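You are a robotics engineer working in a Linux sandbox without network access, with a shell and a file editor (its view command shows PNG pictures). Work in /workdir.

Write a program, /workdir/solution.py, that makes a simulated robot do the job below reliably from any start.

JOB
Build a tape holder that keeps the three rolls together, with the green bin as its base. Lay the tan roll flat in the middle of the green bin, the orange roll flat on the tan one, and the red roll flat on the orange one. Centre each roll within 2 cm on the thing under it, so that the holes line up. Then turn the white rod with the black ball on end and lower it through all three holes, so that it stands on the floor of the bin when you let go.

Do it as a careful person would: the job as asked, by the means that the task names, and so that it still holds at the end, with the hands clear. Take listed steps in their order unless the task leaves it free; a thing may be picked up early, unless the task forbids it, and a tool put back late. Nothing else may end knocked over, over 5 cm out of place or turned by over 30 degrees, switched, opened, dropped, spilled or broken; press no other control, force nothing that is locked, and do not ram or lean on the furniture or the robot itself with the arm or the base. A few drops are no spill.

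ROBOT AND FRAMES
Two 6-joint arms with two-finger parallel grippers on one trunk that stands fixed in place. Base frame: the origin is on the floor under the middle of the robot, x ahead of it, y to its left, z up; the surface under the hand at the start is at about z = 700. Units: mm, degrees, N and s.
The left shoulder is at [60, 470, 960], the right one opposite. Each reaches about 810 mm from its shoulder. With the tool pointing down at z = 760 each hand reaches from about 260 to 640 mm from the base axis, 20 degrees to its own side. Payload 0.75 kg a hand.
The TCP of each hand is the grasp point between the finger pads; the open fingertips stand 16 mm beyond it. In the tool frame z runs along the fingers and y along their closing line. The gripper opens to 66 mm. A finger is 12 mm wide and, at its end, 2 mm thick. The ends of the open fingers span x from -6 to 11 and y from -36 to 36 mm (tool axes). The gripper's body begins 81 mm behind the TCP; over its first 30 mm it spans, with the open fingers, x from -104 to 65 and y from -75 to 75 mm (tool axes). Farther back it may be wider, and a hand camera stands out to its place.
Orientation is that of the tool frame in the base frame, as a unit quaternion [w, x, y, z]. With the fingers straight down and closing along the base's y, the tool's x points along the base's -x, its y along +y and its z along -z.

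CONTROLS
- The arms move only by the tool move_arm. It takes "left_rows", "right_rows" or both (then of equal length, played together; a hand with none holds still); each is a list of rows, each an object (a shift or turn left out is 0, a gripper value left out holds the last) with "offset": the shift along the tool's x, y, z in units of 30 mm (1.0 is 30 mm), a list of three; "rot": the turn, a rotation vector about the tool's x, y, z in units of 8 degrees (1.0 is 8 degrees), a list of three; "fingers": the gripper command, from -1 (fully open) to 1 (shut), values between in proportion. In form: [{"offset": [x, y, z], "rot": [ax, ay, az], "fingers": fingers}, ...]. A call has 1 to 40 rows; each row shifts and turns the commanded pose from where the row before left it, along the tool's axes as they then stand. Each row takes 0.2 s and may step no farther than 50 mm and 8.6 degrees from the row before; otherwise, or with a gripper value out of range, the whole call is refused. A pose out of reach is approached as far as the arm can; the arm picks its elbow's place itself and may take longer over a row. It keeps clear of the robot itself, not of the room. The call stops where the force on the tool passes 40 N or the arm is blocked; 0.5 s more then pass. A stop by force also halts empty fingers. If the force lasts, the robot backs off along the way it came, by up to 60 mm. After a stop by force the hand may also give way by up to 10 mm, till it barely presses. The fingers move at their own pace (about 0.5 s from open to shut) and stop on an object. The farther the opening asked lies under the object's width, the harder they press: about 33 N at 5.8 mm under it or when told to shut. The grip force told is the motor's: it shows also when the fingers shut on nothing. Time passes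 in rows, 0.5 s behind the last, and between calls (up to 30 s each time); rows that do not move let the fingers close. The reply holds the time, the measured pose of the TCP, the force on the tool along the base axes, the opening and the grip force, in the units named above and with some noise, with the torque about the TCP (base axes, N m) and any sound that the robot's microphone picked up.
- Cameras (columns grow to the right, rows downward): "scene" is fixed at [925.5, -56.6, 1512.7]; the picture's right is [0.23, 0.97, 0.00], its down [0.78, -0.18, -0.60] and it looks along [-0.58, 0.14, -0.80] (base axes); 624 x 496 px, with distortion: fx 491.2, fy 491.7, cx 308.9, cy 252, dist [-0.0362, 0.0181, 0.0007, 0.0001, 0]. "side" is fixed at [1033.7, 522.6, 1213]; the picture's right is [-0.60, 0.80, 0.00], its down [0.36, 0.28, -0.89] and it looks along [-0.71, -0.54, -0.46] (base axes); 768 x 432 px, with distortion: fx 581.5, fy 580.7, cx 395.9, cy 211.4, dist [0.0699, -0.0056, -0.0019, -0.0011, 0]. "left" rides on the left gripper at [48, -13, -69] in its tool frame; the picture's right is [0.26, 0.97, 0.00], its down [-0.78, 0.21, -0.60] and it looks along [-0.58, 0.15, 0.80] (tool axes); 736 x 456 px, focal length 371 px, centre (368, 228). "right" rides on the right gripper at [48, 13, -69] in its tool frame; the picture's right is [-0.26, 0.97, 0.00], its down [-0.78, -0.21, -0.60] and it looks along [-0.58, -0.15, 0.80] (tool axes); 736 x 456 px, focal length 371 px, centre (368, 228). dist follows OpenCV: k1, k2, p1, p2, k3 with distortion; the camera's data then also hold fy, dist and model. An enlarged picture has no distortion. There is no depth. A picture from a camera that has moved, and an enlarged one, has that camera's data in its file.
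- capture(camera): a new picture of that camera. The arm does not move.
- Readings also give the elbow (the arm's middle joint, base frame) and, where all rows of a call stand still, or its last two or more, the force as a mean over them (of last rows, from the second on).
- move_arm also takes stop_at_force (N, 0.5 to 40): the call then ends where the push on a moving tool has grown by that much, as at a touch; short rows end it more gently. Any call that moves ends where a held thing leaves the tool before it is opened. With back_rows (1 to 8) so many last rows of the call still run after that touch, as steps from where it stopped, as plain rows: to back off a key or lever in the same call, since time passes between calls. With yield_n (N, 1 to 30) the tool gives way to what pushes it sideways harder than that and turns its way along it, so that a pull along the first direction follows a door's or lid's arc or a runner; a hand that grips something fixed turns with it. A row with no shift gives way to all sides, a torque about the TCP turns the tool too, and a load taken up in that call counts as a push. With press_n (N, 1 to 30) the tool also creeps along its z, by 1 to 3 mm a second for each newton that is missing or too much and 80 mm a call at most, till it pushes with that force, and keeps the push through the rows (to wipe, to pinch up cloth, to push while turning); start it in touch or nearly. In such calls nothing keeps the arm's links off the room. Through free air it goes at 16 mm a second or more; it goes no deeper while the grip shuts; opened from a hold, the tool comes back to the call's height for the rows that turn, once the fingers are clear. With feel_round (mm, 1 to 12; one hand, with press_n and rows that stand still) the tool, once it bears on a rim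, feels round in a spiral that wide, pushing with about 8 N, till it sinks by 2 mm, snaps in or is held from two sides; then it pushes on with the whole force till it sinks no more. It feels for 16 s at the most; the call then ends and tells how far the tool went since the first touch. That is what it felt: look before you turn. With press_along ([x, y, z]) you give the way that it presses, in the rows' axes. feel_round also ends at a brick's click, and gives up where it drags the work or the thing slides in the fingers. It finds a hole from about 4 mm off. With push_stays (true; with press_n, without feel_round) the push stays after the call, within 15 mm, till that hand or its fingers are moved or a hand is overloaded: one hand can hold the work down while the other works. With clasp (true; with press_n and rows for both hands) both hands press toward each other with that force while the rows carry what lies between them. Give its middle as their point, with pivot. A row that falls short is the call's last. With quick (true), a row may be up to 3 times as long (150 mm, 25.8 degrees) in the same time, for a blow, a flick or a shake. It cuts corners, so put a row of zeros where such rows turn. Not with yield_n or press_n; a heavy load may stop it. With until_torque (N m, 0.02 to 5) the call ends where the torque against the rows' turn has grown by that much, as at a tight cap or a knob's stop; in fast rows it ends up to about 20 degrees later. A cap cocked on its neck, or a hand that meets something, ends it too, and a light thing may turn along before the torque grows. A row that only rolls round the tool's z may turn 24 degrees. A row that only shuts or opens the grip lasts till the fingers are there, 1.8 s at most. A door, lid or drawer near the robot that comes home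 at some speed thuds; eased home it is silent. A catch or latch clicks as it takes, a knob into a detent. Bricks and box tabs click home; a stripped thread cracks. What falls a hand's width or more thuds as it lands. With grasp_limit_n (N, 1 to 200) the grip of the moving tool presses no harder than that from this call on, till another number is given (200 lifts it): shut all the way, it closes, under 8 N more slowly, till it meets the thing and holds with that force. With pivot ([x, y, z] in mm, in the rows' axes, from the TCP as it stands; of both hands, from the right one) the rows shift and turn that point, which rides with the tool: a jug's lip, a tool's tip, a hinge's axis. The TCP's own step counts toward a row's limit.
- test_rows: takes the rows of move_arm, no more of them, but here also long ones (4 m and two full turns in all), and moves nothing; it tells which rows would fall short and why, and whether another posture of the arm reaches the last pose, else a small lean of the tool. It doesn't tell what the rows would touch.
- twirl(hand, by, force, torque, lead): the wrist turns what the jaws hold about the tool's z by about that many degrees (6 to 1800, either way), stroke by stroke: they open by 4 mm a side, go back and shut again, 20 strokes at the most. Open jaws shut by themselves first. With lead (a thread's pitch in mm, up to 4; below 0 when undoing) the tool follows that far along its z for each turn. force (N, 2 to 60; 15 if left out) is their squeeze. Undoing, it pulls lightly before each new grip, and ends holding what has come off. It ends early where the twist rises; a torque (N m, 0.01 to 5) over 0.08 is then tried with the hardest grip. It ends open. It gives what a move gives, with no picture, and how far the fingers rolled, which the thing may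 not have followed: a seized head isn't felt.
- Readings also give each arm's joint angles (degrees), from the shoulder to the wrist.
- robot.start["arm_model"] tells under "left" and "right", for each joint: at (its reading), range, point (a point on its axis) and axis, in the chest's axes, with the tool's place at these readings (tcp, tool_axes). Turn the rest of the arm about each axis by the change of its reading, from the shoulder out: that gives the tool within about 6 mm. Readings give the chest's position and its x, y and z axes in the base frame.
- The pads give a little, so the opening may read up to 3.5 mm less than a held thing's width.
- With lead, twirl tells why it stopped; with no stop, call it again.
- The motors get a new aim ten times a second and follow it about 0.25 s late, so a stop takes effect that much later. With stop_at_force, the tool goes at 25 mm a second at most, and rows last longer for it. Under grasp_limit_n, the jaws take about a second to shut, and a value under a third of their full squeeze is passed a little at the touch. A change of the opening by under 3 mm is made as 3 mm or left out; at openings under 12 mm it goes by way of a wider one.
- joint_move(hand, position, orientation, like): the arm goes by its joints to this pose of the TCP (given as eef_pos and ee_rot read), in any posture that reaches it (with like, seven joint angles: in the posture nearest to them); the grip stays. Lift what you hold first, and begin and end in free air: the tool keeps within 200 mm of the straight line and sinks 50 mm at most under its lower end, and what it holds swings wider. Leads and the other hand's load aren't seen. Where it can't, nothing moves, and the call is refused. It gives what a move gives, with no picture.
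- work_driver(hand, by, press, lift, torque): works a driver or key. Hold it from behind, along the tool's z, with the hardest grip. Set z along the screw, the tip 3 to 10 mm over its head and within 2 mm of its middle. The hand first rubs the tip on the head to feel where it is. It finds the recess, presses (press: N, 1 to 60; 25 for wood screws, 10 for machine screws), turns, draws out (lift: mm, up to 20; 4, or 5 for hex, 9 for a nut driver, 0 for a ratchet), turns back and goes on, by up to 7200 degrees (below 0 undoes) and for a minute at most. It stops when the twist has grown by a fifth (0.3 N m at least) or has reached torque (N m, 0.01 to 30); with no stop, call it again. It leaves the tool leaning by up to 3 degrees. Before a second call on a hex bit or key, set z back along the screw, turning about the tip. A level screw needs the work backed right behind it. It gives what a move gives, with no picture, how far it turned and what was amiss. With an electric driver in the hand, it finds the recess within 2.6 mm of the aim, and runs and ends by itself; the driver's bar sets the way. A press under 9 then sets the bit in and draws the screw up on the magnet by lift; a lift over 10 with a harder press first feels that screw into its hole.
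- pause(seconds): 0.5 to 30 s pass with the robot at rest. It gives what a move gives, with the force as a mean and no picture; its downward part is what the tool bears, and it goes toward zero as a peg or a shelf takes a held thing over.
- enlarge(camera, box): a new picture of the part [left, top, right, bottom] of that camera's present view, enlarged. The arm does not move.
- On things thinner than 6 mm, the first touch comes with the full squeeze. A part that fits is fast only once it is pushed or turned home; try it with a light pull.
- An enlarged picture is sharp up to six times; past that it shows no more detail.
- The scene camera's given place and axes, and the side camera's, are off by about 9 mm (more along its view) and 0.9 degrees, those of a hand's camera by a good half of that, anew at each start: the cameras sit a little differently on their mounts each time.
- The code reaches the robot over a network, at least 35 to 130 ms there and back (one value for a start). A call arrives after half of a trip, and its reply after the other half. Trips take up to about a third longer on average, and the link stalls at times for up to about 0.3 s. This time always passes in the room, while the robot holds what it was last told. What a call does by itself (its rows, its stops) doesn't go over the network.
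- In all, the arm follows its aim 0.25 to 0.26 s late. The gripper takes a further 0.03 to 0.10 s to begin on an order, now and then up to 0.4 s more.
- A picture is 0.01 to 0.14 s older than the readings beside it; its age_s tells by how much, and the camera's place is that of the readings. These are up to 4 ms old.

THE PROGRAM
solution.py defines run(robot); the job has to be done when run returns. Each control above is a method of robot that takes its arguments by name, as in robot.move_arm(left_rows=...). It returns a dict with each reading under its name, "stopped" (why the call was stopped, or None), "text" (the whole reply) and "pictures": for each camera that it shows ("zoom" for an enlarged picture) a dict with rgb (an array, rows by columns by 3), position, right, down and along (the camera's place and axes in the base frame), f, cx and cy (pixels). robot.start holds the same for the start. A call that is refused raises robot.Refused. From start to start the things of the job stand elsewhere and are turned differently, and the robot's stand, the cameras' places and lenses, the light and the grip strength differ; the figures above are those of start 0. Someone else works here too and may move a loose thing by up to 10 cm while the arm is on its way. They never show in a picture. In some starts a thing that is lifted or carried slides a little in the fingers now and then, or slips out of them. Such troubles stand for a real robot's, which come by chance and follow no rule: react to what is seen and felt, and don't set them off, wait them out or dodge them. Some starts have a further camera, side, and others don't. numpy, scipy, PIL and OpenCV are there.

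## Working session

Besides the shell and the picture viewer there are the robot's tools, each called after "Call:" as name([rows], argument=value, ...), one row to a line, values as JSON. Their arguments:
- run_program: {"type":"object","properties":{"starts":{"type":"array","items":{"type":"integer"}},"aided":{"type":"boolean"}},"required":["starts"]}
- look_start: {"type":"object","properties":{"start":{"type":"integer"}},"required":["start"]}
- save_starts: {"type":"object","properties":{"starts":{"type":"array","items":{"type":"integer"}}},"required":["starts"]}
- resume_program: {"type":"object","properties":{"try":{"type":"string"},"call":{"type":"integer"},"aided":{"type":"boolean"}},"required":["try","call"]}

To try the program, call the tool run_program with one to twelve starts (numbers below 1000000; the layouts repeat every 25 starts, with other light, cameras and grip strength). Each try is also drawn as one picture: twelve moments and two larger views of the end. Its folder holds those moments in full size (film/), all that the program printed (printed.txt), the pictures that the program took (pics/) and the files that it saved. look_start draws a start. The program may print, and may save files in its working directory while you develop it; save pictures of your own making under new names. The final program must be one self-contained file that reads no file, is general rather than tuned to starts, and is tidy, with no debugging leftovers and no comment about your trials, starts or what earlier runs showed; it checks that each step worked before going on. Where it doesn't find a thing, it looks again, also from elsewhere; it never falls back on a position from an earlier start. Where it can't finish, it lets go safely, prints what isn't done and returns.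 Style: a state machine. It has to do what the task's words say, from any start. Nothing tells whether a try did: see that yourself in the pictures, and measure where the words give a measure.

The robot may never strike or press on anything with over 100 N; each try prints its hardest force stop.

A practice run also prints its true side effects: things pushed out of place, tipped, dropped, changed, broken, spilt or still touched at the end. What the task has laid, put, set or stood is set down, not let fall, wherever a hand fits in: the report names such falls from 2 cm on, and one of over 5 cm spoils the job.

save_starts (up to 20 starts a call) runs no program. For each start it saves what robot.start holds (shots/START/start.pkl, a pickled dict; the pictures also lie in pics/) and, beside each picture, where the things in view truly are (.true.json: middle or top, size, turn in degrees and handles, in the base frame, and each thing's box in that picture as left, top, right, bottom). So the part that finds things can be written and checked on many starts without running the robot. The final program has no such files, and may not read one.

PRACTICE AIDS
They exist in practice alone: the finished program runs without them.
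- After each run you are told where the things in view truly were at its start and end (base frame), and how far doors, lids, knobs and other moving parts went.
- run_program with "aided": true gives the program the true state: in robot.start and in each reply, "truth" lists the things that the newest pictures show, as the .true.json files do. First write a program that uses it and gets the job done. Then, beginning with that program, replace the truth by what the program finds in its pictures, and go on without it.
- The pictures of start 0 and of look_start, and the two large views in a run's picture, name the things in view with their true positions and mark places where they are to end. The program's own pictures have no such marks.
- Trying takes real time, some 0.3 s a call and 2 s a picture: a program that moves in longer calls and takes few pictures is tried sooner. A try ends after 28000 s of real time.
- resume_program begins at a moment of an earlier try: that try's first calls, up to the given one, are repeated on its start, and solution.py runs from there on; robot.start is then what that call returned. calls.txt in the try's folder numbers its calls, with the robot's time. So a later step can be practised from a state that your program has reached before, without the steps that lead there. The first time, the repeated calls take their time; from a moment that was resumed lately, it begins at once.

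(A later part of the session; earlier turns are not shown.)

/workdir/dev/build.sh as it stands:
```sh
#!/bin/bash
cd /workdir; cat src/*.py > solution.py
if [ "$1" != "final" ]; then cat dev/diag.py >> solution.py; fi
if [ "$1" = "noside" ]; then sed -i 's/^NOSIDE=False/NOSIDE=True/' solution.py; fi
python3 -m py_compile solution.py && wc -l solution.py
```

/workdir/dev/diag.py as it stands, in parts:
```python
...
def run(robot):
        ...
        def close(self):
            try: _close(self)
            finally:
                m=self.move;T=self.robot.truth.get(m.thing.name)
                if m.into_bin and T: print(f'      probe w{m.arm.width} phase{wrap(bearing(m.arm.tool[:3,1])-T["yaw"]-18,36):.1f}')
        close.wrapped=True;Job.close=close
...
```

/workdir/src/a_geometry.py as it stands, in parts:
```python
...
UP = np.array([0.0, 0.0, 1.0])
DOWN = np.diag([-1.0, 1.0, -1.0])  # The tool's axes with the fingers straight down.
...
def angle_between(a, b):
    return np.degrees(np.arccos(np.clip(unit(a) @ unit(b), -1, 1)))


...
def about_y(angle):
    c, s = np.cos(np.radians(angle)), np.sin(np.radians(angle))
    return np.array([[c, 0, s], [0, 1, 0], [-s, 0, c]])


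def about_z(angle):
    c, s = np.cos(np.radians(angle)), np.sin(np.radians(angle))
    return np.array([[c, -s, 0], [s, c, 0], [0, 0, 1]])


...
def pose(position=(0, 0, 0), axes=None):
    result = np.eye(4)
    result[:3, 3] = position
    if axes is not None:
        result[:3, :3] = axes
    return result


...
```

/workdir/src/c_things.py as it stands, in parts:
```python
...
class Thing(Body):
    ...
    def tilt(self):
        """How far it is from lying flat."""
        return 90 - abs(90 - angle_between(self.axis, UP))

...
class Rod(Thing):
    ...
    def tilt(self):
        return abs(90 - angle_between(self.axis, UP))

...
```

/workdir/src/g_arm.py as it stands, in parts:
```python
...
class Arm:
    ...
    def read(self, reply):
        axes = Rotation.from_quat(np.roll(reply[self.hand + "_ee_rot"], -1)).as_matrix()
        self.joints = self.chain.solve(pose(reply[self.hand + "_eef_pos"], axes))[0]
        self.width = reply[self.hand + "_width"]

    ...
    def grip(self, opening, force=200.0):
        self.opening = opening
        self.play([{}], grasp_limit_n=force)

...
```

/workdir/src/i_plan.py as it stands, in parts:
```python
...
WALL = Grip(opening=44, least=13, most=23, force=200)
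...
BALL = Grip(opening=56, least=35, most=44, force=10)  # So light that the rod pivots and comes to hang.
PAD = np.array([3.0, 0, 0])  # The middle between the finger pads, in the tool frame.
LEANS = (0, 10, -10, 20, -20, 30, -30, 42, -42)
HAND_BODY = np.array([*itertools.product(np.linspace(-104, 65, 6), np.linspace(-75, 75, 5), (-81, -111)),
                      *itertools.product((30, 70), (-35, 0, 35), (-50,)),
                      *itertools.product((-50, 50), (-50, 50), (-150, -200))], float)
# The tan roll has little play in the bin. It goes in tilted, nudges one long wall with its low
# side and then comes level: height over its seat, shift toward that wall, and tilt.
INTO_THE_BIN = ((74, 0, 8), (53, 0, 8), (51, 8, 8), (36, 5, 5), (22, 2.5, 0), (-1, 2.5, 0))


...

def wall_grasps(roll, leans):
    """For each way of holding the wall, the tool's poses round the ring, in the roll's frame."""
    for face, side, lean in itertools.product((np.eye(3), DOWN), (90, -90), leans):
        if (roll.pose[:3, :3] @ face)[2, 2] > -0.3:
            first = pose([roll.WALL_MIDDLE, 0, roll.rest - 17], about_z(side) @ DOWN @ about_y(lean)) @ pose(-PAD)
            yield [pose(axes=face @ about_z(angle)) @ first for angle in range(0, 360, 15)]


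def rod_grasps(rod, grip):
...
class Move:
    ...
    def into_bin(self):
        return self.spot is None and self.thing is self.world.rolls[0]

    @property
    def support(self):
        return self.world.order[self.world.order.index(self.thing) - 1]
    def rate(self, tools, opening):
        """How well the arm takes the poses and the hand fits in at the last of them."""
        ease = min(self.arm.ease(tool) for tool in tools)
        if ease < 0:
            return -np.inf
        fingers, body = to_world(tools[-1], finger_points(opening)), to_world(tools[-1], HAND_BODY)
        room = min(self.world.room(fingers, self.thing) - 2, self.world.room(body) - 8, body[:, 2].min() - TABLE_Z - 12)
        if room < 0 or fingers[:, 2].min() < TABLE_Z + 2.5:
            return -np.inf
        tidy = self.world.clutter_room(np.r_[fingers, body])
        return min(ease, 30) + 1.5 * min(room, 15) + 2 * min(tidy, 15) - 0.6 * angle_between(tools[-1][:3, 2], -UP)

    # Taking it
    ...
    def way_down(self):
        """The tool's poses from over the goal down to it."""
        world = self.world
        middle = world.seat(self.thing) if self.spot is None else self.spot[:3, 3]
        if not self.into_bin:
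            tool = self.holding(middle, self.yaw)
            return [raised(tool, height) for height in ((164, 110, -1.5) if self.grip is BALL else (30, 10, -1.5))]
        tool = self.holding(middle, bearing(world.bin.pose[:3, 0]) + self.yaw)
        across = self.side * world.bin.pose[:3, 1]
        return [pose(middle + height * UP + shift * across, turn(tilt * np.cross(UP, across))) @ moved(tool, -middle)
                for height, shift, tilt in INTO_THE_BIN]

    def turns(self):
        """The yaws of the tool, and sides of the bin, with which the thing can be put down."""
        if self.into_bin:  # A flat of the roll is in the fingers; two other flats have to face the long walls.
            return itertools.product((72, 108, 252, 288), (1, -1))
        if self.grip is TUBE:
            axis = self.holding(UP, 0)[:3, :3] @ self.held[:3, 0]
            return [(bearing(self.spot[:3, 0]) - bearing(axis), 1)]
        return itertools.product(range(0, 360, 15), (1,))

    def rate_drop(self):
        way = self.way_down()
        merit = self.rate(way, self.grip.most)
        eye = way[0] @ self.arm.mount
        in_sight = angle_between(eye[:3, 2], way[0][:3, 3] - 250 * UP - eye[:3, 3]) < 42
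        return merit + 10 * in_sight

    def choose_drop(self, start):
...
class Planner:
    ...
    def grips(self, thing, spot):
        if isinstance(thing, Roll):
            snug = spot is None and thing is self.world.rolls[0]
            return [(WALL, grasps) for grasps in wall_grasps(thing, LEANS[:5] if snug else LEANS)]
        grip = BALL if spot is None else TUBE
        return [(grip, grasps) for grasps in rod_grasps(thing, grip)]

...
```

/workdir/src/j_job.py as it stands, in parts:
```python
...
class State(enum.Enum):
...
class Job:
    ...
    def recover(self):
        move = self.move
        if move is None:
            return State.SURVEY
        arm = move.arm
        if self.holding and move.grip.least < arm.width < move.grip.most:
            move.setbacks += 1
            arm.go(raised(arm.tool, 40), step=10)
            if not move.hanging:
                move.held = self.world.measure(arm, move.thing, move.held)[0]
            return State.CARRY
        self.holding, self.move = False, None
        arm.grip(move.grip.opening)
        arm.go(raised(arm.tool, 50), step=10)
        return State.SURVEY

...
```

```bash
cd /workdir && python3 - <<'E'
import re
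p='src/i_plan.py';s=open(p).read()
s=s.replace('''# The tan roll has little play in the bin. It goes in tilted, nudges one long wall with its low
# side and then comes level: height over its seat, shift toward that wall, and tilt.
INTO_THE_BIN = ((74, 0, 8), (53, 0, 8), (51, 8, 8), (36, 5, 5), (22, 2.5, 0), (-1, 2.5, 0))
''','''# The two lower rolls have little play in the bin. Each goes in tilted, nudges one long wall with
# its low side and then comes level: height over its seat, shift toward that wall, and tilt.
INTO_THE_BIN = {
    "tan roll": ((74, 0, 8), (53, 0, 8), (51, 8, 8), (36, 5, 5), (22, 2.5, 0), (-1, 2.5, 0)),
    "orange roll": ((30, 0, 8), (7, 0, 8), (6.5, 8, 8), (2.5, 4.5, 3), (-1.5, 3, 0)),
}
''')
s=s.replace('''        if (roll.pose[:3, :3] @ face)[2, 2] > -0.3:
            first = pose([roll.WALL_MIDDLE, 0, roll.rest - 17], about_z(side) @ DOWN @ about_y(lean)) @ pose(-PAD)
''','''        if (roll.pose[:3, :3] @ face)[2, 2] > -0.3:
            half = max(33 - 0.57 * abs(lean), 13) / 2  # Leaning fingers wedge in the ring if they go deep.
            first = (pose([roll.WALL_MIDDLE, 0, roll.rest - half], about_z(side) @ DOWN @ about_y(lean))
                     @ pose(-PAD - UP * (FINGERTIP - half / np.cos(np.radians(lean)))))
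''')
s=s.replace('''PAD = np.array([3.0, 0, 0])  # The middle between the finger pads, in the tool frame.
''','''PAD = np.array([3.0, 0, 0])  # The middle between the finger pads, in the tool frame.
FINGERTIP = 16.0
''')
s=s.replace('''        return self.spot is None and self.thing is self.world.rolls[0]

    @property
    def support''','''        return self.spot is None and self.thing.name in INTO_THE_BIN

    @property
    def support''')
s=s.replace("for height, shift, tilt in INTO_THE_BIN]","for height, shift, tilt in INTO_THE_BIN[self.thing.name]]")
s=s.replace("return itertools.product((72, 108, 252, 288), (1, -1))","return itertools.product(range(0, 360, 36), (1, -1))")
s=s.replace('''        merit = self.rate(way, self.grip.most)
        eye = way[0] @ self.arm.mount
        in_sight = angle_between(eye[:3, 2], way[0][:3, 3] - 250 * UP - eye[:3, 3]) < 42
        return merit + 10 * in_sight
''','''        eye = way[0] @ self.arm.mount
        holes_in_sight = self.grip is BALL and angle_between(eye[:3, 2], way[0][:3, 3] - 250 * UP - eye[:3, 3]) < 42
        return self.rate(way, self.grip.most) + 10 * holes_in_sight
''')
s=s.replace('''        return min(ease, 30) + 1.5 * min(room, 15) + 2 * min(tidy, 15) - 0.6 * angle_between(tools[-1][:3, 2], -UP)
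''','''        lean = angle_between(tools[-1][:3, 2], -UP)
        awkward = 0.3 * lean + (0.025 if self.grip is WALL else 0.008) * lean ** 2
        return min(ease, 30) + 1.5 * min(room, 15) + 2 * min(tidy, 15) - awkward
''')
s=s.replace('''            snug = spot is None and thing is self.world.rolls[0]
            return [(WALL, grasps) for grasps in wall_grasps(thing, LEANS[:5] if snug else LEANS)]
''','''            return [(WALL, grasps) for grasps in wall_grasps(thing)]
''')
s=s.replace("def wall_grasps(roll, leans):","def wall_grasps(roll):").replace("(90, -90), leans):","(90, -90), LEANS):")
open(p,'w').write(s)
E
python3 dev/t12.py $(seq 0 24) 2>&1 | cut -c1-170
```

```text
0 tan roll left 145 pick r412 spin53 lean0,-10 ease35 -> r575 spin48 lean-0,-10 ease43 q[-42.  57.  60.  -9.  57.  55.] 0.6s
0 orange roll right 131 pick r409 spin-115 lean-0,20 ease40 -> r617 spin-143 lean0,20 ease31 q[  57.   55.   54.  -16.   57. -131.] 0.8s
0 red roll right 100 pick r647 spin-146 lean-0,30 ease28 -> r618 spin-142 lean-0,30 ease45 q[  60.   47.   62.  -27.   51. -122.] 0.2s
0 rod left 160 pick r526 spin-77 lean0,0 ease69 -> r540 spin-137 lean-0,24 ease40 q[ -41.   31.   82.  -23.   53. -119.] 0.2s
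1 tan roll left 148 pick r345 spin-79 lean0,-0 ease30 -> r565 spin-78 lean0,0 ease30 q[-60.  60.  53.   0.  66. -78.] 0.6s
1 orange roll right 159 pick r442 spin-38 lean0,-0 ease58 -> r536 spin39 lean0,0 ease40 q[57. 49. 66.  0. 65. 39.] 0.9s
1 red roll right 160 pick r555 spin-26 lean-0,0 ease40 -> r545 spin-24 lean0,0 ease41 q[ 66.  46.  61.   0.  73. -24.] 0.5s
1 rod left 165 pick r535 spin16 lean-0,-0 ease60 -> r519 spin-149 lean-0,16 ease30 q[ -55.   29.   84.  -11.   55. -140.] 0.2s
2 tan roll left 141 pick r462 spin51 lean0,0 ease63 -> r554 spin-64 lean0,0 ease42 q[-57.  58.  59.   0.  63. -64.] 0.6s
2 orange roll right 160 pick r393 spin113 lean-0,0 ease44 -> r564 spin51 lean0,0 ease31 q[58. 55. 54.  0. 71. 51.] 0.8s
2 red roll right 160 pick r561 spin-56 lean0,-0 ease34 -> r491 spin-63 lean0,0 ease94 q[ 57.  36.  81.   0.  63. -63.] 0.5s
2 rod left 148 pick r493 spin-1 lean-0,-0 ease72 -> r591 spin151 lean0,32 ease30 q[-65.  36.  76.  26.  44. 130.] 0.2s
3 tan roll left 148 pick r389 spin54 lean0,0 ease42 -> r525 spin48 lean0,0 ease70 q[-54.  52.  71.   0.  57.  48.] 0.6s
3 orange roll right 154 pick r406 spin131 lean0,10 ease32 -> r550 spin132 lean0,10 ease66 q[ 63.  47.  70.   9.  57. 125.] 0.9s
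3 red roll right 152 pick r588 spin-131 lean0,10 ease29 -> r554 spin-135 lean-0,10 ease55 q[  63.   43.   67.   -8.   63. -129.] 0.4s
3 rod left 170 pick r433 spin32 lean-0,-0 ease53 -> r491 spin-132 lean0,8 ease40 q[ -55.   28.   84.   -7.   63. -127.] 0.3s
4 tan roll left 126 pick r438 spin66 lean-0,-10 ease49 -> r615 spin19 lean-0,-10 ease14 q[-62.  65.  43.  -4.  62.  21.] 0.8s
4 orange roll right 163 pick r406 spin-60 lean-0,0 ease47 -> r550 spin-51 lean0,0 ease45 q[ 48.  52.  61.   0.  68. -51.] 0.7s
4 red roll right 160 pick r560 spin108 lean0,-0 ease35 -> r556 spin109 lean0,0 ease30 q[ 49.  49.  55.   0.  75. 109.] 0.6s
4 rod left 135 pick r549 spin-117 lean8,-0 ease70 -> r627 spin-149 lean0,48 ease42 q[ -50.   40.   77.  -54.   36. -103.] 0.2s
5 tan roll left 141 pick r352 spin85 lean0,-10 ease36 -> r586 spin24 lean0,-10 ease41 q[-38.  58.  58.  -5.  55.  28.] 0.6s
5 orange roll right 85 pick r366 spin-128 lean-0,30 ease30 -> r653 spin-138 lean0,30 ease14 q[  57.   62.   43.  -26.   57. -121.] 0.5s
5 red roll right 84 pick r537 spin140 lean0,30 ease36 -> r669 spin161 lean-0,30 ease13 q[ 53.  56.  46.  14.  51. 152.] 0.3s
5 rod left 148 pick r496 spin-137 lean-8,10 ease72 -> r566 spin-148 lean0,32 ease45 q[ -36.   32.   84.  -29.   43. -123.] 0.2s
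6 tan roll left 144 pick r382 spin-60 lean-0,-10 ease31 -> r569 spin-45 lean0,-10 ease34 q[-65.  55.  63.   9.  55. -52.] 0.6s
6 orange roll right 159 pick r374 spin-44 lean-0,0 ease39 -> r524 spin38 lean0,0 ease51 q[56. 46. 71.  0. 62. 38.] 0.6s
6 red roll right 160 pick r560 spin-36 lean-0,0 ease35 -> r521 spin-41 lean0,0 ease64 q[ 64.  41.  71.   0.  68. -41.] 0.5s
6 rod left 148 pick r604 spin26 lean-0,-10 ease21 -> r533 spin-134 lean-0,24 ease43 q[ -52.   31.   83.  -24.   54. -116.] 0.2s
7 tan roll left 139 pick r477 spin47 lean-0,0 ease68 -> r567 spin-75 lean0,0 ease28 q[-56.  61.  52.   0.  67. -75.] 0.7s
7 orange roll right 159 pick r380 spin105 lean0,-0 ease40 -> r564 spin37 lean0,0 ease31 q[56. 55. 54.  0. 71. 37.] 0.7s
7 red roll right 152 pick r590 spin134 lean0,10 ease29 -> r501 spin130 lean-0,10 ease74 q[ 52.  33.  85.  10.  56. 122.] 0.5s
7 rod left 134 pick r598 spin-111 lean8,20 ease42 -> r608 spin152 lean0,40 ease41 q[-64.  36.  79.  38.  36. 120.] 0.2s
8 tan roll left 144 pick r399 spin-34 lean0,10 ease71 -> r532 spin-26 lean-0,10 ease32 q[-42.  60.  54.  -4.  75. -23.] 0.6s
8 orange roll right 129 pick r421 spin-97 lean0,-20 ease72 -> r622 spin-31 lean0,-20 ease30 q[ 55.  55.  53.  14.  56. -41.] 0.5s
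8 red roll right 124 pick r551 spin92 lean-0,20 ease41 -> r619 spin148 lean0,20 ease24 q[ 55.  51.  53.  13.  60. 140.] 0.3s
8 rod RELAY left 308 pick r603 spin-106 lean12,10 ease40 -> r496 spin-41 lean-0,10 ease71 q[-26.  53.  71.  -7.  63. -35.] [492. 232.] 2.2s
8 rod left 159 pick r433 spin132 lean0,0 ease53 -> r549 spin147 lean-0,24 ease38 q[-53.  31.  82.  19.  50. 131.] 2.2s
9 tan roll left 146 pick r336 spin-83 lean-0,-0 ease28 -> r470 spin-73 lean0,0 ease67 q[-51.  43.  89.   0.  48. -73.] 0.6s
9 orange roll left 162 pick r553 spin86 lean0,-0 ease42 -> r384 spin110 lean0,0 ease46 q[-48.  25. 112.   0.  42. 110.] 1.0s
9 red roll right 95 pick r597 spin-117 lean0,30 ease36 -> r645 spin-147 lean0,30 ease25 q[  68.   52.   53.  -23.   53. -132.] 0.2s
9 rod left 170 pick r561 spin-29 lean0,-10 ease63 -> r430 spin-49 lean0,0 ease45 q[-49.  21.  96.  -0.  64. -49.] 0.3s
10 tan roll right 146 pick r518 spin132 lean0,-0 ease56 -> r439 spin102 lean0,0 ease58 q[ 35.  39.  98.   0.  43. 102.] 1.0s
10 orange roll right 163 pick r346 spin-80 lean-0,0 ease31 -> r529 spin-80 lean0,0 ease60 q[ 33.  47.  69.   0.  63. -80.] 0.7s
10 red roll right 160 pick r530 spin-86 lean-0,0 ease65 -> r529 spin-86 lean0,0 ease57 q[ 34.  43.  68.   0.  69. -86.] 0.6s
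10 rod RELAY left 326 pick r534 spin-32 lean0,0 ease61 -> r555 spin116 lean-0,-0 ease40 q[-52.  60.  58.  -0.  62. 116.] [408.  36.] 2.5s
10 rod right 170 pick r555 spin-130 lean8,0 ease47 -> r484 spin93 lean0,0 ease30 q[33. 30. 80.  0. 70. 93.] 2.6s
11 tan roll left 145 pick r374 spin-120 lean-0,-0 ease38 -> r532 spin-73 lean0,0 ease63 q[-56.  53.  68.   0.  59. -73.] 0.7s
11 orange roll right 155 pick r480 spin-65 lean-0,-0 ease70 -> r565 spin81 lean0,0 ease30 q[62. 55. 53.  0. 71. 81.] 0.6s
11 red roll right 140 pick r603 spin-135 lean0,10 ease17 -> r576 spin-136 lean-0,10 ease34 q[  62.   48.   58.   -8.   68. -130.] 0.3s
11 rod left 164 pick r592 spin-119 lean8,0 ease27 -> r488 spin-129 lean0,8 ease42 q[ -52.   28.   84.   -7.   64. -124.] 0.2s
12 tan roll left 143 pick r350 spin-113 lean-0,-10 ease48 -> r562 spin-75 lean0,-10 ease42 q[-60.  57.  59.  11.  62. -83.] 0.6s
12 orange roll right 159 pick r442 spin118 lean-0,-0 ease58 -> r560 spin39 lean0,0 ease35 q[57. 54. 56.  0. 70. 39.] 0.7s
12 red roll right 154 pick r588 spin37 lean0,-10 ease35 -> r509 spin34 lean0,-10 ease80 q[51. 34. 84. -7. 54. 40.] 0.4s
12 rod left 145 pick r547 spin-22 lean-0,-0 ease48 -> r602 spin-148 lean-0,40 ease41 q[ -50.   36.   78.  -40.   40. -114.] 0.2s
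13 tan roll left 146 pick r389 spin-109 lean0,-0 ease42 -> r553 spin-71 lean0,0 ease42 q[-53.  57.  59.   0.  63. -71.] 0.6s
13 orange roll right 140 pick r482 spin28 lean0,10 ease82 -> r596 spin-141 lean0,10 ease26 q[  59.   56.   51.   -7.   65. -137.] 0.5s
13 red roll left 93 pick r655 spin-19 lean-0,-30 ease32 -> r486 spin-32 lean-0,-30 ease36 q[-55.  23. 106.  37.  32. -68.] 0.2s
13 rod left 166 pick r538 spin119 lean-0,0 ease57 -> r509 spin-126 lean-0,16 ease38 q[ -46.   30.   82.  -16.   61. -114.] 0.2s
14 tan roll left 144 pick r431 spin44 lean0,-10 ease36 -> r568 spin28 lean0,-10 ease57 q[-43.  54.  66.  -6.  52.  34.] 0.6s
14 orange roll right 137 pick r420 spin-97 lean0,10 ease53 -> r597 spin-126 lean-0,10 ease18 q[  56.   59.   46.   -9.   70. -120.] 0.5s
14 red roll right 132 pick r600 spin139 lean0,20 ease45 -> r610 spin149 lean0,20 ease33 q[ 55.  49.  57.  13.  58. 140.] 0.3s
14 rod left 128 pick r617 spin103 lean-8,10 ease4 -> r545 spin146 lean-0,24 ease41 q[-55.  31.  83.  20.  50. 130.] 0.2s
15 tan roll left 141 pick r305 spin110 lean0,-10 ease36 -> r571 spin51 lean0,-10 ease46 q[-45.  56.  61. -10.  57.  59.] 0.5s
15 orange roll right 108 pick r440 spin58 lean0,-20 ease41 -> r644 spin-28 lean-0,-20 ease11 q[ 50.  61.  41.  12.  60. -35.] 0.5s
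15 red roll right 108 pick r581 spin-146 lean-0,20 ease56 -> r639 spin-148 lean0,20 ease5 q[  50.   57.   40.  -13.   66. -141.] 0.3s
15 rod left 146 pick r436 spin1 lean0,-0 ease54 -> r604 spin150 lean0,40 ease42 q[-53.  36.  79.  39.  38. 117.] 0.2s
16 tan roll left 146 pick r383 spin-104 lean0,-0 ease40 -> r548 spin-64 lean0,0 ease47 q[-59.  56.  61.   0.  62. -64.] 0.6s
16 orange roll right 157 pick r475 spin-55 lean-0,-0 ease68 -> r549 spin54 lean0,0 ease34 q[59. 51. 61.  0. 68. 54.] 0.6s
16 red roll right 160 pick r536 spin139 lean0,0 ease42 -> r551 spin140 lean0,0 ease35 q[ 65.  48.  58.   0.  74. 140.] 0.4s
16 rod RELAY left 305 pick r621 spin-135 lean12,10 ease27 -> r557 spin-72 lean-0,10 ease26 q[-25.  63.  51. -10.  70. -65.] [548. 204.] 2.3s
16 rod left 162 pick r537 spin99 lean-0,-10 ease51 -> r507 spin-132 lean-0,16 ease44 q[ -52.   28.   84.  -15.   58. -120.] 2.3s
17 tan roll left 142 pick r418 spin65 lean0,0 ease50 -> r570 spin30 lean0,0 ease26 q[-52.  62.  51.   0.  68.  30.] 0.6s
17 orange roll right 153 pick r443 spin131 lean0,-0 ease58 -> r547 spin-37 lean0,0 ease48 q[ 61.  51.  62.   0.  67. -37.] 0.6s
17 red roll right 160 pick r564 spin126 lean0,-0 ease31 -> r535 spin120 lean0,0 ease50 q[ 60.  44.  65.   0.  71. 120.] 0.4s
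17 rod left 155 pick r574 spin109 lean-8,0 ease47 -> r545 spin-146 lean-0,24 ease42 q[ -50.   31.   82.  -20.   50. -129.] 0.2s
18 tan roll left 145 pick r376 spin-122 lean-0,-0 ease39 -> r534 spin-62 lean0,0 ease62 q[-54.  53.  68.   0.  59. -62.] 0.6s
18 orange roll right 143 pick r417 spin-111 lean0,10 ease44 -> r597 spin-130 lean0,10 ease20 q[  61.   58.   47.   -9.   69. -125.] 0.7s
18 red roll right 133 pick r550 spin140 lean0,10 ease55 -> r602 spin139 lean-0,10 ease9 q[ 61.  55.  44.   7.  74. 135.] 0.4s
18 rod left 166 pick r569 spin140 lean-0,10 ease51 -> r492 spin144 lean-0,8 ease36 q[-53.  28.  84.   6.  62. 139.] 0.2s
19 tan roll left 136 pick r475 spin11 lean-0,10 ease86 -> r569 spin-138 lean0,10 ease52 q[ -60.   55.   63.   -9.   54. -131.] 0.6s
19 orange roll right 162 pick r415 spin128 lean0,0 ease50 -> r554 spin119 lean0,0 ease41 q[ 51.  53.  59.   0.  69. 119.] 0.7s
19 red roll right 159 pick r546 spin108 lean0,0 ease49 -> r553 spin126 lean0,0 ease33 q[ 51.  49.  57.   0.  74. 126.] 0.6s
19 rod RELAY left 245 pick r674 spin131 lean-24,19 ease9 -> r517 spin-54 lean0,20 ease35 q[-37.  62.  56. -15.  77. -43.] [436. 120.] 5.8s
19 rod left 146 pick r470 spin117 lean0,0 ease64 -> r601 spin-149 lean-0,40 ease43 q[ -52.   36.   79.  -40.   38. -116.] 5.9s
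20 tan roll left 145 pick r340 spin86 lean0,0 ease29 -> r476 spin46 lean0,0 ease60 q[-51.  44.  88.   0.  48.  46.] 0.6s
20 orange roll right 140 pick r343 spin-63 lean0,10 ease48 -> r593 spin-127 lean0,10 ease23 q[  66.   57.   49.   -9.   68. -122.] 0.7s
20 red roll right 135 pick r573 spin137 lean0,10 ease47 -> r596 spin128 lean0,10 ease11 q[ 65.  55.  45.   8.  75. 124.] 0.5s
20 rod left 171 pick r567 spin146 lean-0,0 ease28 -> r445 spin-69 lean0,0 ease42 q[-54.  23.  91.  -0.  66. -69.] 0.3s
21 tan roll left 145 pick r418 spin-125 lean-0,-0 ease50 -> r552 spin-75 lean0,0 ease44 q[-57.  57.  60.   0.  63. -75.] 0.7s
21 orange roll right 158 pick r490 spin-42 lean0,0 ease73 -> r566 spin40 lean0,0 ease30 q[58. 56. 53.  0. 72. 40.] 0.8s
21 red roll right 153 pick r563 spin57 lean-0,-0 ease32 -> r553 spin-72 lean0,0 ease33 q[ 63.  48.  57.   0.  74. -72.] 0.5s
21 rod left 163 pick r554 spin113 lean-8,-0 ease66 -> r507 spin-130 lean-0,16 ease43 q[ -50.   29.   84.  -15.   59. -118.] 0.2s
22 tan roll left 140 pick r403 spin59 lean0,-10 ease35 -> r601 spin22 lean-0,-10 ease27 q[-49.  61.  51.  -5.  58.  25.] 0.6s
22 orange roll right 154 pick r430 spin-37 lean-0,0 ease54 -> r539 spin128 lean0,0 ease57 q[ 56.  49.  66.   0.  65. 128.] 0.8s
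22 red roll right 160 pick r520 spin130 lean0,-0 ease60 -> r543 spin131 lean0,0 ease43 q[ 56.  46.  62.   0.  72. 131.] 0.4s
22 rod RELAY left 282 pick r625 spin-117 lean12,10 ease20 -> r547 spin-76 lean-0,10 ease38 q[-29.  60.  57. -10.  66. -68.] [520. 176.] 3.4s
22 rod left 140 pick r533 spin-84 lean8,10 ease67 -> r582 spin156 lean0,32 ease25 q[-59.  33.  81.  24.  40. 136.] 3.5s
23 tan roll left 110 pick r470 spin-107 lean0,-20 ease68 -> r622 spin-34 lean-0,-20 ease29 q[-56.  61.  53.  15.  52. -46.] 0.5s
23 orange roll right 158 pick r442 spin-66 lean0,-0 ease58 -> r535 spin25 lean0,0 ease35 q[43. 48. 67.  0. 65. 25.] 0.6s
23 red roll right 158 pick r559 spin38 lean-0,-0 ease36 -> r546 spin-8 lean0,0 ease40 q[52. 47. 60.  0. 73. -8.] 0.5s
23 rod left 133 pick r558 spin11 lean-0,-10 ease64 -> r645 spin155 lean-0,48 ease34 q[-62.  41.  74.  49.  32. 112.] 0.1s
24 tan roll left 147 pick r422 spin46 lean0,-0 ease52 -> r557 spin33 lean0,0 ease39 q[-56.  58.  57.   0.  64.  33.] 0.7s
24 orange roll right 159 pick r417 spin-65 lean-0,0 ease51 -> r549 spin1 lean0,0 ease46 q[56. 51. 61.  0. 68.  1.] 0.7s
24 red roll right 156 pick r515 spin-69 lean-0,0 ease80 -> r556 spin-4 lean0,0 ease30 q[56. 49. 56.  0. 75. -4.] 0.6s
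24 rod left 148 pick r606 spin-129 lean8,20 ease50 -> r530 spin-134 lean-0,24 ease45 q[ -52.   30.   83.  -24.   54. -115.] 0.2s
```

```bash
cd /workdir && python3 - <<'E'
p='src/j_job.py';s=open(p).read()
s=s.replace('''            move.setbacks += 1
''','''            move.setbacks += 1
            if move.setbacks > 3:
                return State.GIVE_UP
''')
open(p,'w').write(s)
p='src/c_things.py';s=open(p).read()
open(p,'w').write(s)
p='dev/diag.py';s=open(p).read()
s=s.replace("if m.into_bin and T: print","if isinstance(m.thing,Roll) and T: print")
open(p,'w').write(s)
E
dev/build.sh
```

```text
1649 solution.py
```

Call:
run_program(starts=[1], aided=true)

```text
start 1: the program ran to its end; ended at 238 s after 210 calls; force stops 0; side effects: none; picture: runs/011_start1/film.png
truly, at the start (base frame, mm): tape roll middle [312.0, 306.0, 724.0], turned -58.0 degrees; first green parts bin top [330.0, 23.0, 706.0], turned -90.0 degrees; marking tape roll middle [305.0, -136.0, 725.0], turned -173.0 degrees; warning tape roll middle [566.0, -196.0, 724.0], turned -22.0 degrees; downrod middle [575.0, 143.0, 721.0], turned 134.0 degrees; parts bin middle [330.0, 23.0, 730.0], turned -90.0 degrees
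truly, at the end (base frame, mm): tape roll middle [325.0, 24.0, 730.0], turned -88.0 degrees; marking tape roll middle [329.0, 25.0, 779.0], turned 125.0 degrees; warning tape roll middle [328.0, 26.0, 828.0], turned 17.0 degrees; downrod middle [331.0, 19.0, 806.0], turned -78.0 degrees
 ->PLAN     gauge[ 4.2 -8.9] green[0. 0. 0.] tan[2.2 0.  0.3] orange[-1.3 -1.3  0.3] red[-0.5 -0.7  0.3] rod MISSING holder 4
[190] plan    ->TROUBLE 
Trouble in PLAN: the rod isn't found
[190] recover ->SURVEY  
[192] survey  ->PLAN     gauge[ 4.2 -8.9] green[0. 0. 0.] tan[ 2.2 -0.   0.3] orange[-1.3 -1.4  0.3] red[-0.7 -0.8  0.3] rod MISSING holder 4
[192] plan    ->TROUBLE 
Trouble in PLAN: the rod isn't found
[192] recover ->SURVEY  
[194] survey  ->PLAN     gauge[ 4.2 -8.9] green[0. 0. 0.] tan[2.2 0.  0.3] orange[-1.3 -1.3  0.3] red[-0.6 -0.7  0.3] rod MISSING holder 4
[194] plan    ->TROUBLE 
Trouble in PLAN: the rod isn't found
[194] recover ->SURVEY  
[196] survey  ->PLAN     gauge[ 4.1 -8.9] green[0. 0. 0.] tan[2.1 0.1 0.3] orange[-1.4 -1.3  0.3] red[-0.6 -0.7  0.3] rod MISSING holder 4
[196] plan    ->TROUBLE 
Trouble in PLAN: the rod isn't found
[196] recover ->SURVEY  
[198] survey  ->PLAN     gauge[ 4.1 -8.8] green[0. 0. 0.] tan[2.1 0.1 0.3] orange[-1.4 -1.3  0.3] red[-0.6 -0.7  0.3] rod MISSING holder 4
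[198] plan    ->TROUBLE 
Trouble in PLAN: the rod isn't found
[198] recover ->SURVEY  
[200] survey  ->PLAN     gauge[ 4.2 -8.9] green[0. 0. 0.] tan[2.2 0.  0.3] orange[-1.3 -1.3  0.3] red[-0.6 -0.7  0.3] rod MISSING holder 4
[200] plan    ->TROUBLE 
Trouble in PLAN: the rod isn't found
[200] recover ->SURVEY  
[202] survey  ->PLAN     gauge[ 4.2 -8.9] green[0. 0. 0.] tan[2.2 0.  0.3] orange[-1.3 -1.3  0.3] red[-0.6 -0.6  0.3] rod MISSING holder 4
[202] plan    ->TROUBLE 
Trouble in PLAN: the rod isn't found
[202] recover ->SURVEY  
[204] survey  ->PLAN     gauge[ 4.1 -8.9] green[0. 0. 0.] tan[2.1 0.1 0.3] orange[-1.4 -1.3  0.3] red[-0.7 -0.6  0.3] rod MISSING holder 4
[204] plan    ->TROUBLE 
Trouble in PLAN: the rod isn't found
[204] recover ->SURVEY  
[206] survey  ->PLAN     gauge[ 4.1 -8.9] green[0. 0. 0.] tan[2.1 0.  0.3] orange[-1.4 -1.4  0.3] red[-0.7 -0.7  0.3] rod MISSING holder 4
[206] plan    ->TROUBLE 
Trouble in PLAN: the rod isn't found
[206] recover ->SURVEY  
[208] survey  ->PLAN     gauge[ 4.  -8.9] green[0. 0. 0.] tan[2.  0.1 0.3] orange[-1.5 -1.3  0.3] red[-0.7 -0.6  0.3] rod MISSING holder 4
[208] plan    ->TROUBLE 
Trouble in PLAN: the rod isn't found
[208] recover ->SURVEY  
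[210] survey  ->PLAN     gauge[ 4. -9.] green[0. 0. 0.] tan[ 2.  -0.1  0.3] orange[-1.6 -1.4  0.3] red[-0.7 -0.7  0.3] rod MISSING holder 4
[210] plan    ->TROUBLE 
Trouble in PLAN: the rod isn't found
Not done: rod
[210] give_up ->DONE    
cpu 60 s
```

```bash
cd /workdir && head -52 runs/011_start1/printed.txt | cut -c1-260
```

```text
[  4] survey  ->PLAN     gauge[-17.5   2.3] green[0. 0. 0.] tan[0.1 0.4 0. ] orange[-0.5 -0.5  0. ] red[-0.8 -2.4  0. ] rod[ 0.2 -1.6  0. ] holder 1
[  4] plan    ->APPROACH tan roll left  pick[294. -31.   0.  10.] drop[511. -35.   0.  10.]
[  8] approach->PLAN     w44.1 tool[332.6 341.2 849.4] off[ 0.8  0.7 -1.  -1.3  1.9  0.1] rem[0.4 0.1 0.2] true[312.0, 306.0, 724.0] tilt0 est-true[ 0.  -0.1  0. ] tilt0.0
[  8] plan    ->APPROACH tan roll left  pick[271. -31.   0.  10.] drop[490. -36.  -0.  10.]
[ 14] approach->GRASP    w44.1 tool[308.6 350.7 779.4] off[ 1.9 -0.6  0.9 -2.1 -0.3  2.3] rem[-0.2  0.2 -0.1] true[312.0, 306.0, 724.0] tilt0 est-true[ 0.1 -0.3  0. ] tilt0.0
      probe w17.1 phase-10.7
      probe w18.3 phase-14.8
      probe w15.6 phase-5.5
[ 23] grasp   ->LIFT     w15.6 tool[305.4 349.1 736.6] true[318.0, 308.0, 725.0] tilt1 est-true[-5.9 -2.3 -1. ] tilt0.0 phase-5.5
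[ 25] lift    ->CARRY    w15.6 tool[301.3 351.8 769.8] true[313.0, 310.0, 759.0] tilt1 est-true[-0.  -0.7 -1.3] tilt1.0 held[ -2.7 -44.1  11.7] ax[  9.3   0.8 -56.5]
[ 28] carry   ->ALIGN    w15.6 tool[340.2  65.9 839.9] true[317.0, 23.0, 828.0] tilt7 est-true[ -3.7 286.5 -70.3] tilt1.0 held[ -2.7 -44.1  11.7] ax[  9.3   0.8 -56.5]
[ 35] align   ->LOWER    w15.6 tool[340.8  66.1 818.7] true[330.0, 24.0, 805.0] tilt8 est-true[ 0.  -0.1 -0.4] tilt8.0 inbin[-1.  0. 75.] ph3.0 held[ -2.5 -44.2  11.6] ax[  9.2   0.9 -56.6]
[ 43] lower   ->RELEASE  w15.6 tool[337.5  65.8 742.8] true[325.0, 24.0, 730.0] tilt0 est-true[-0.5 -0.2  0.2] tilt0.2 inbin[-1. -2.  0.] ph1.0 held[ -2.6 -44.1  11.9] ax[  9.3   0.7 -56.5]
[ 48] release ->SURVEY   w26.7 tool[337.5  63.2 799. ] true[325.0, 24.0, 730.0] tilt0 est-true[ 0.  -0.1  0.3] tilt0.0 inbin[-1. -2.  0.] ph1.0
[ 51] survey  ->PLAN     gauge[ 4.8 -7.6] green[0. 0. 0.] tan[-0.3 -0.7  0.3] orange[-0.2 -0.5 -0. ] red[-0.7 -1.7  0. ] rod[-0.3 -1.8  0. ] holder 2
[ 51] plan    ->APPROACH orange roll right  pick[453. -51.   0.  -0.] drop[538.  40.   0.   0.]
[ 57] approach->GRASP    w44.1 tool[ 347.3 -122.6  779.1] off[ 1.5 -0.5  1.   0.4 -2.5 -1.1] rem[-0.1 -0.2 -0.1] true[305.0, -136.0, 725.0] tilt0 est-true[-0.1  0.8  0. ] tilt0.0
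      probe w17.7 phase-8.2
      probe w18.6 phase-17.3
      probe w15.9 phase2.4
[ 66] grasp   ->LIFT     w15.9 tool[ 348.5 -142.6  733.3] true[305.0, -134.0, 725.0] tilt0 est-true[-0.1 -1.2  0. ] tilt0.0 phase2.4
[ 68] lift    ->CARRY    w15.9 tool[ 349.3 -143.2  764.7] true[305.0, -135.0, 757.0] tilt0 est-true[ 0.9  0.9 -0.2] tilt0.1 held[ 1.1 44.3  7.9] ax[  0.2  -0.2 -57.3]
[ 71] carry   ->ALIGN    w15.9 tool[340.4 -20.2 831.4] true[324.0, 22.0, 827.0] tilt10 est-true[ -17.7 -157.2  -70.2] tilt0.1 held[ 1.1 44.3  7.9] ax[  0.2  -0.2 -57.3]
[ 78] align   ->LOWER    w15.9 tool[341.5 -17.4 816.2] true[325.0, 24.0, 810.0] tilt8 est-true[0.3 0.1 0.4] tilt8.3 inbin[-1. -2. 80.] ph-2.0 held[ 1.1 44.2  8.2] ax[  0.2  -0.1 -57.3]
[ 86] lower   ->RELEASE  w15.6 tool[343.7 -16.7 788.3] true[329.0, 25.0, 779.0] tilt0 est-true[-0.2 -0.2  0.9] tilt0.1 inbin[-2.  2. 49.] ph-2.0 held[ 1.  44.   8.2] ax[  0.5  -0.2 -57.3]
[ 91] release ->SURVEY   w26.7 tool[342.8 -17.2 843.1] true[329.0, 25.0, 779.0] tilt0 est-true[-0.1 -0.4  0.3] tilt0.0 inbin[-2.  2. 49.] ph-2.0
[ 94] survey  ->PLAN     gauge[ 5.3 -7.9] green[0. 0. 0.] tan[ 1.3 -0.4  0.3] orange[-0.3 -1.3  0.3] red[-0.7 -1.7  0. ] rod[-0.3 -2.   0. ] holder 3
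[ 94] plan    ->APPROACH red roll right  pick[556. -24.   0.  -0.] drop[550. -23.   0.   0.]
[100] approach->GRASP    w43.8 tool[ 528.4 -170.7  776.2] off[ 1.  -1.5  3.   0.6 -2.8 -1.5] rem[-0.6 -0.4 -0.1] true[566.0, -196.0, 724.0] tilt0 est-true[-0.9 -1.9  0. ] tilt0.0
      probe w15.6 phase0.5
[103] grasp   ->LIFT     w15.6 tool[ 530.6 -172.   731.2] true[571.0, -191.0, 724.0] tilt0 est-true[-5.9 -6.9  0. ] tilt0.0 phase0.5
[105] lift    ->CARRY    w15.6 tool[ 525.8 -174.7  760.8] true[566.0, -194.0, 754.0] tilt1 est-true[-1.3 -2.  -0.7] tilt0.6 held[ -1.9 -44.3   7.2] ax[  0.    0.  -57.3]
[108] carry   ->ALIGN    w15.6 tool[284.1  24.4 873.9] true[329.0, 35.0, 870.0] tilt0 est-true[ 236.  -230.5 -116.7] tilt0.6 held[ -1.9 -44.3   7.2] ax[  0.    0.  -57.3]
[115] align   ->LOWER    w15.6 tool[284.3  22.2 866.8] true[329.0, 24.0, 859.0] tilt0 est-true[-0.4  0.2  0.8] tilt0.1 inbin[ -1.   2. 129.] ph-2.0 held[ -1.9 -44.3   7.2] ax[  0.1  -0.1 -57.3]
[123] lower   ->RELEASE  w15.6 tool[283.4  23.9 835.8] true[328.0, 26.0, 828.0] tilt0 est-true[-0.3 -0.4  0.7] tilt0.1 inbin[-3.   1.1 98. ] ph-2.0 held[ -1.7 -44.3   7.1] ax[ -0.1  -0.1 -57.3]
[128] release ->SURVEY   w33.6 tool[283.4  23.1 891.3] true[328.0, 26.0, 828.0] tilt0 est-true[-0.8 -0.6  0.3] tilt0.0 inbin[-3.   1.1 98. ] ph-2.0
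[131] survey  ->PLAN     gauge[ 5.4 -8. ] green[0. 0. 0.] tan[ 1.1 -0.7  0.3] orange[-0.6 -1.5  0.3] red[-0.9 -1.5  0.3] rod[-0.3 -2.2  0. ] holder 4
[131] plan    ->APPROACH rod left  pick[526.  16.  -0.  -0.] drop[ 508. -134.   -0.   16.]
[137] approach->GRASP    w55.8 tool[520.9 201.8 766.2] off[ 1.1 -2.3  4.2 -2.4 -2.2 -2. ] rem[-0.5  0.3 -0.1] true[575.0, 143.0, 721.0] tilt0 est-true[-0.1 -2.1  0. ] tilt0.0
[141] grasp   ->LIFT     w39.3 tool[519.8 197.3 722.9] true[575.0, 143.0, 721.0] tilt0 est-true[-0.1 -2.1  0. ] tilt0.0
[142] lift    ->CARRY    w39.0 tool[521.1 201.2 908.6] true[516.0, 201.0, 828.0] tilt92 est-true[  58.9  -60.1 -107. ] tilt0.0 held[-19.6   0.   80.8] ax[ 15.8   0.  -55.1]
[145] carry   ->ALIGN    w38.7 tool[ 326.    27.8 1060.9] true[320.0, 12.0, 986.0] tilt103 est-true[ 254.6  128.1 -265. ] tilt0.0 held[-19.6   0.   80.8] ax[ 15.8   0.  -55.1]
[149] align   ->CARRY    w38.1 tool[ 320.3   28.9 1063. ] true[319.0, 12.0, 986.0] tilt103 est-true[-0.5 -2.8 -5. ] tilt74.3 inbin[ 10.9  -8.2 256. ] ph-7.0 held[-4.4 -4.4 84.1] ax[  0.9   3.1 -57.2]
[149] carry   ->TROUBLE  w38.1 tool[ 320.3   28.9 1063. ] true[319.0, 12.0, 986.0] tilt103 est-true[-0.5 -2.8 -5. ] tilt74.3 held[-4.4 -4.4 84.1] ax[  0.9   3.1 -57.2]
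Trouble in CARRY: the left arm has no clear way to where it is to go
[151] recover ->CARRY    w38.1 tool[ 319.6   29.3 1103.7] true[318.0, 14.0, 1026.0] tilt103 est-true[ 1.1 -2.3 -4.9] tilt75.9 held[-6.8 -4.5 84.1] ax[  2.5   3.1 -57.2]
[154] carry   ->ALIGN    w38.1 tool[ 328.2   18.3 1071.6] true[324.0, 27.0, 988.0] tilt90 est-true[ -5.  -16.1  33.1] tilt75.9 held[-6.8 -4.5 84.1] ax[  2.5   3.1 -57.2]
[161] align   ->LOWER    w38.1 tool[ 329.4   21.2 1053.5] true[330.0, 25.0, 972.0] tilt90 est-true[-0.8 -0.3 -2.9] tilt89.7 inbin[ -1.9   3.  242. ] ph-5.0 held[-6.8 -4.5 84. ] ax[  2.5   3.1 -57.2]
[169] lower   ->RELEASE  w38.1 tool[330.8  15.8 892.1] true[331.0, 19.0, 809.0] tilt90 est-true[ 0.2  1.7 -1.5] tilt89.0 inbin[ 4.1  3.9 79. ] ph-7.0 held[-7.6 -5.  84.3] ax[  2.8   3.5 -57.1]
[174] release ->SURVEY   w56.1 tool[330.1  15.5 947.1] true[331.0, 19.0, 806.0] tilt90 est-true[-0.2 -0.3 -0.9] tilt89.6 inbin[ 4.1  3.9 76. ] ph11.0
[177] survey  ->PLAN     gauge[ 4.8 -8.5] green[0. 0. 0.] tan[2.8 0.4 0.3] orange[-0.7 -1.   0.3] red[-0.7 -0.7  0.3] rod MISSING holder 4
[177] plan    ->TROUBLE  rod left  pick[519.  25.  -0.  90.] drop[ 513. -149.   -3.    3.]
```

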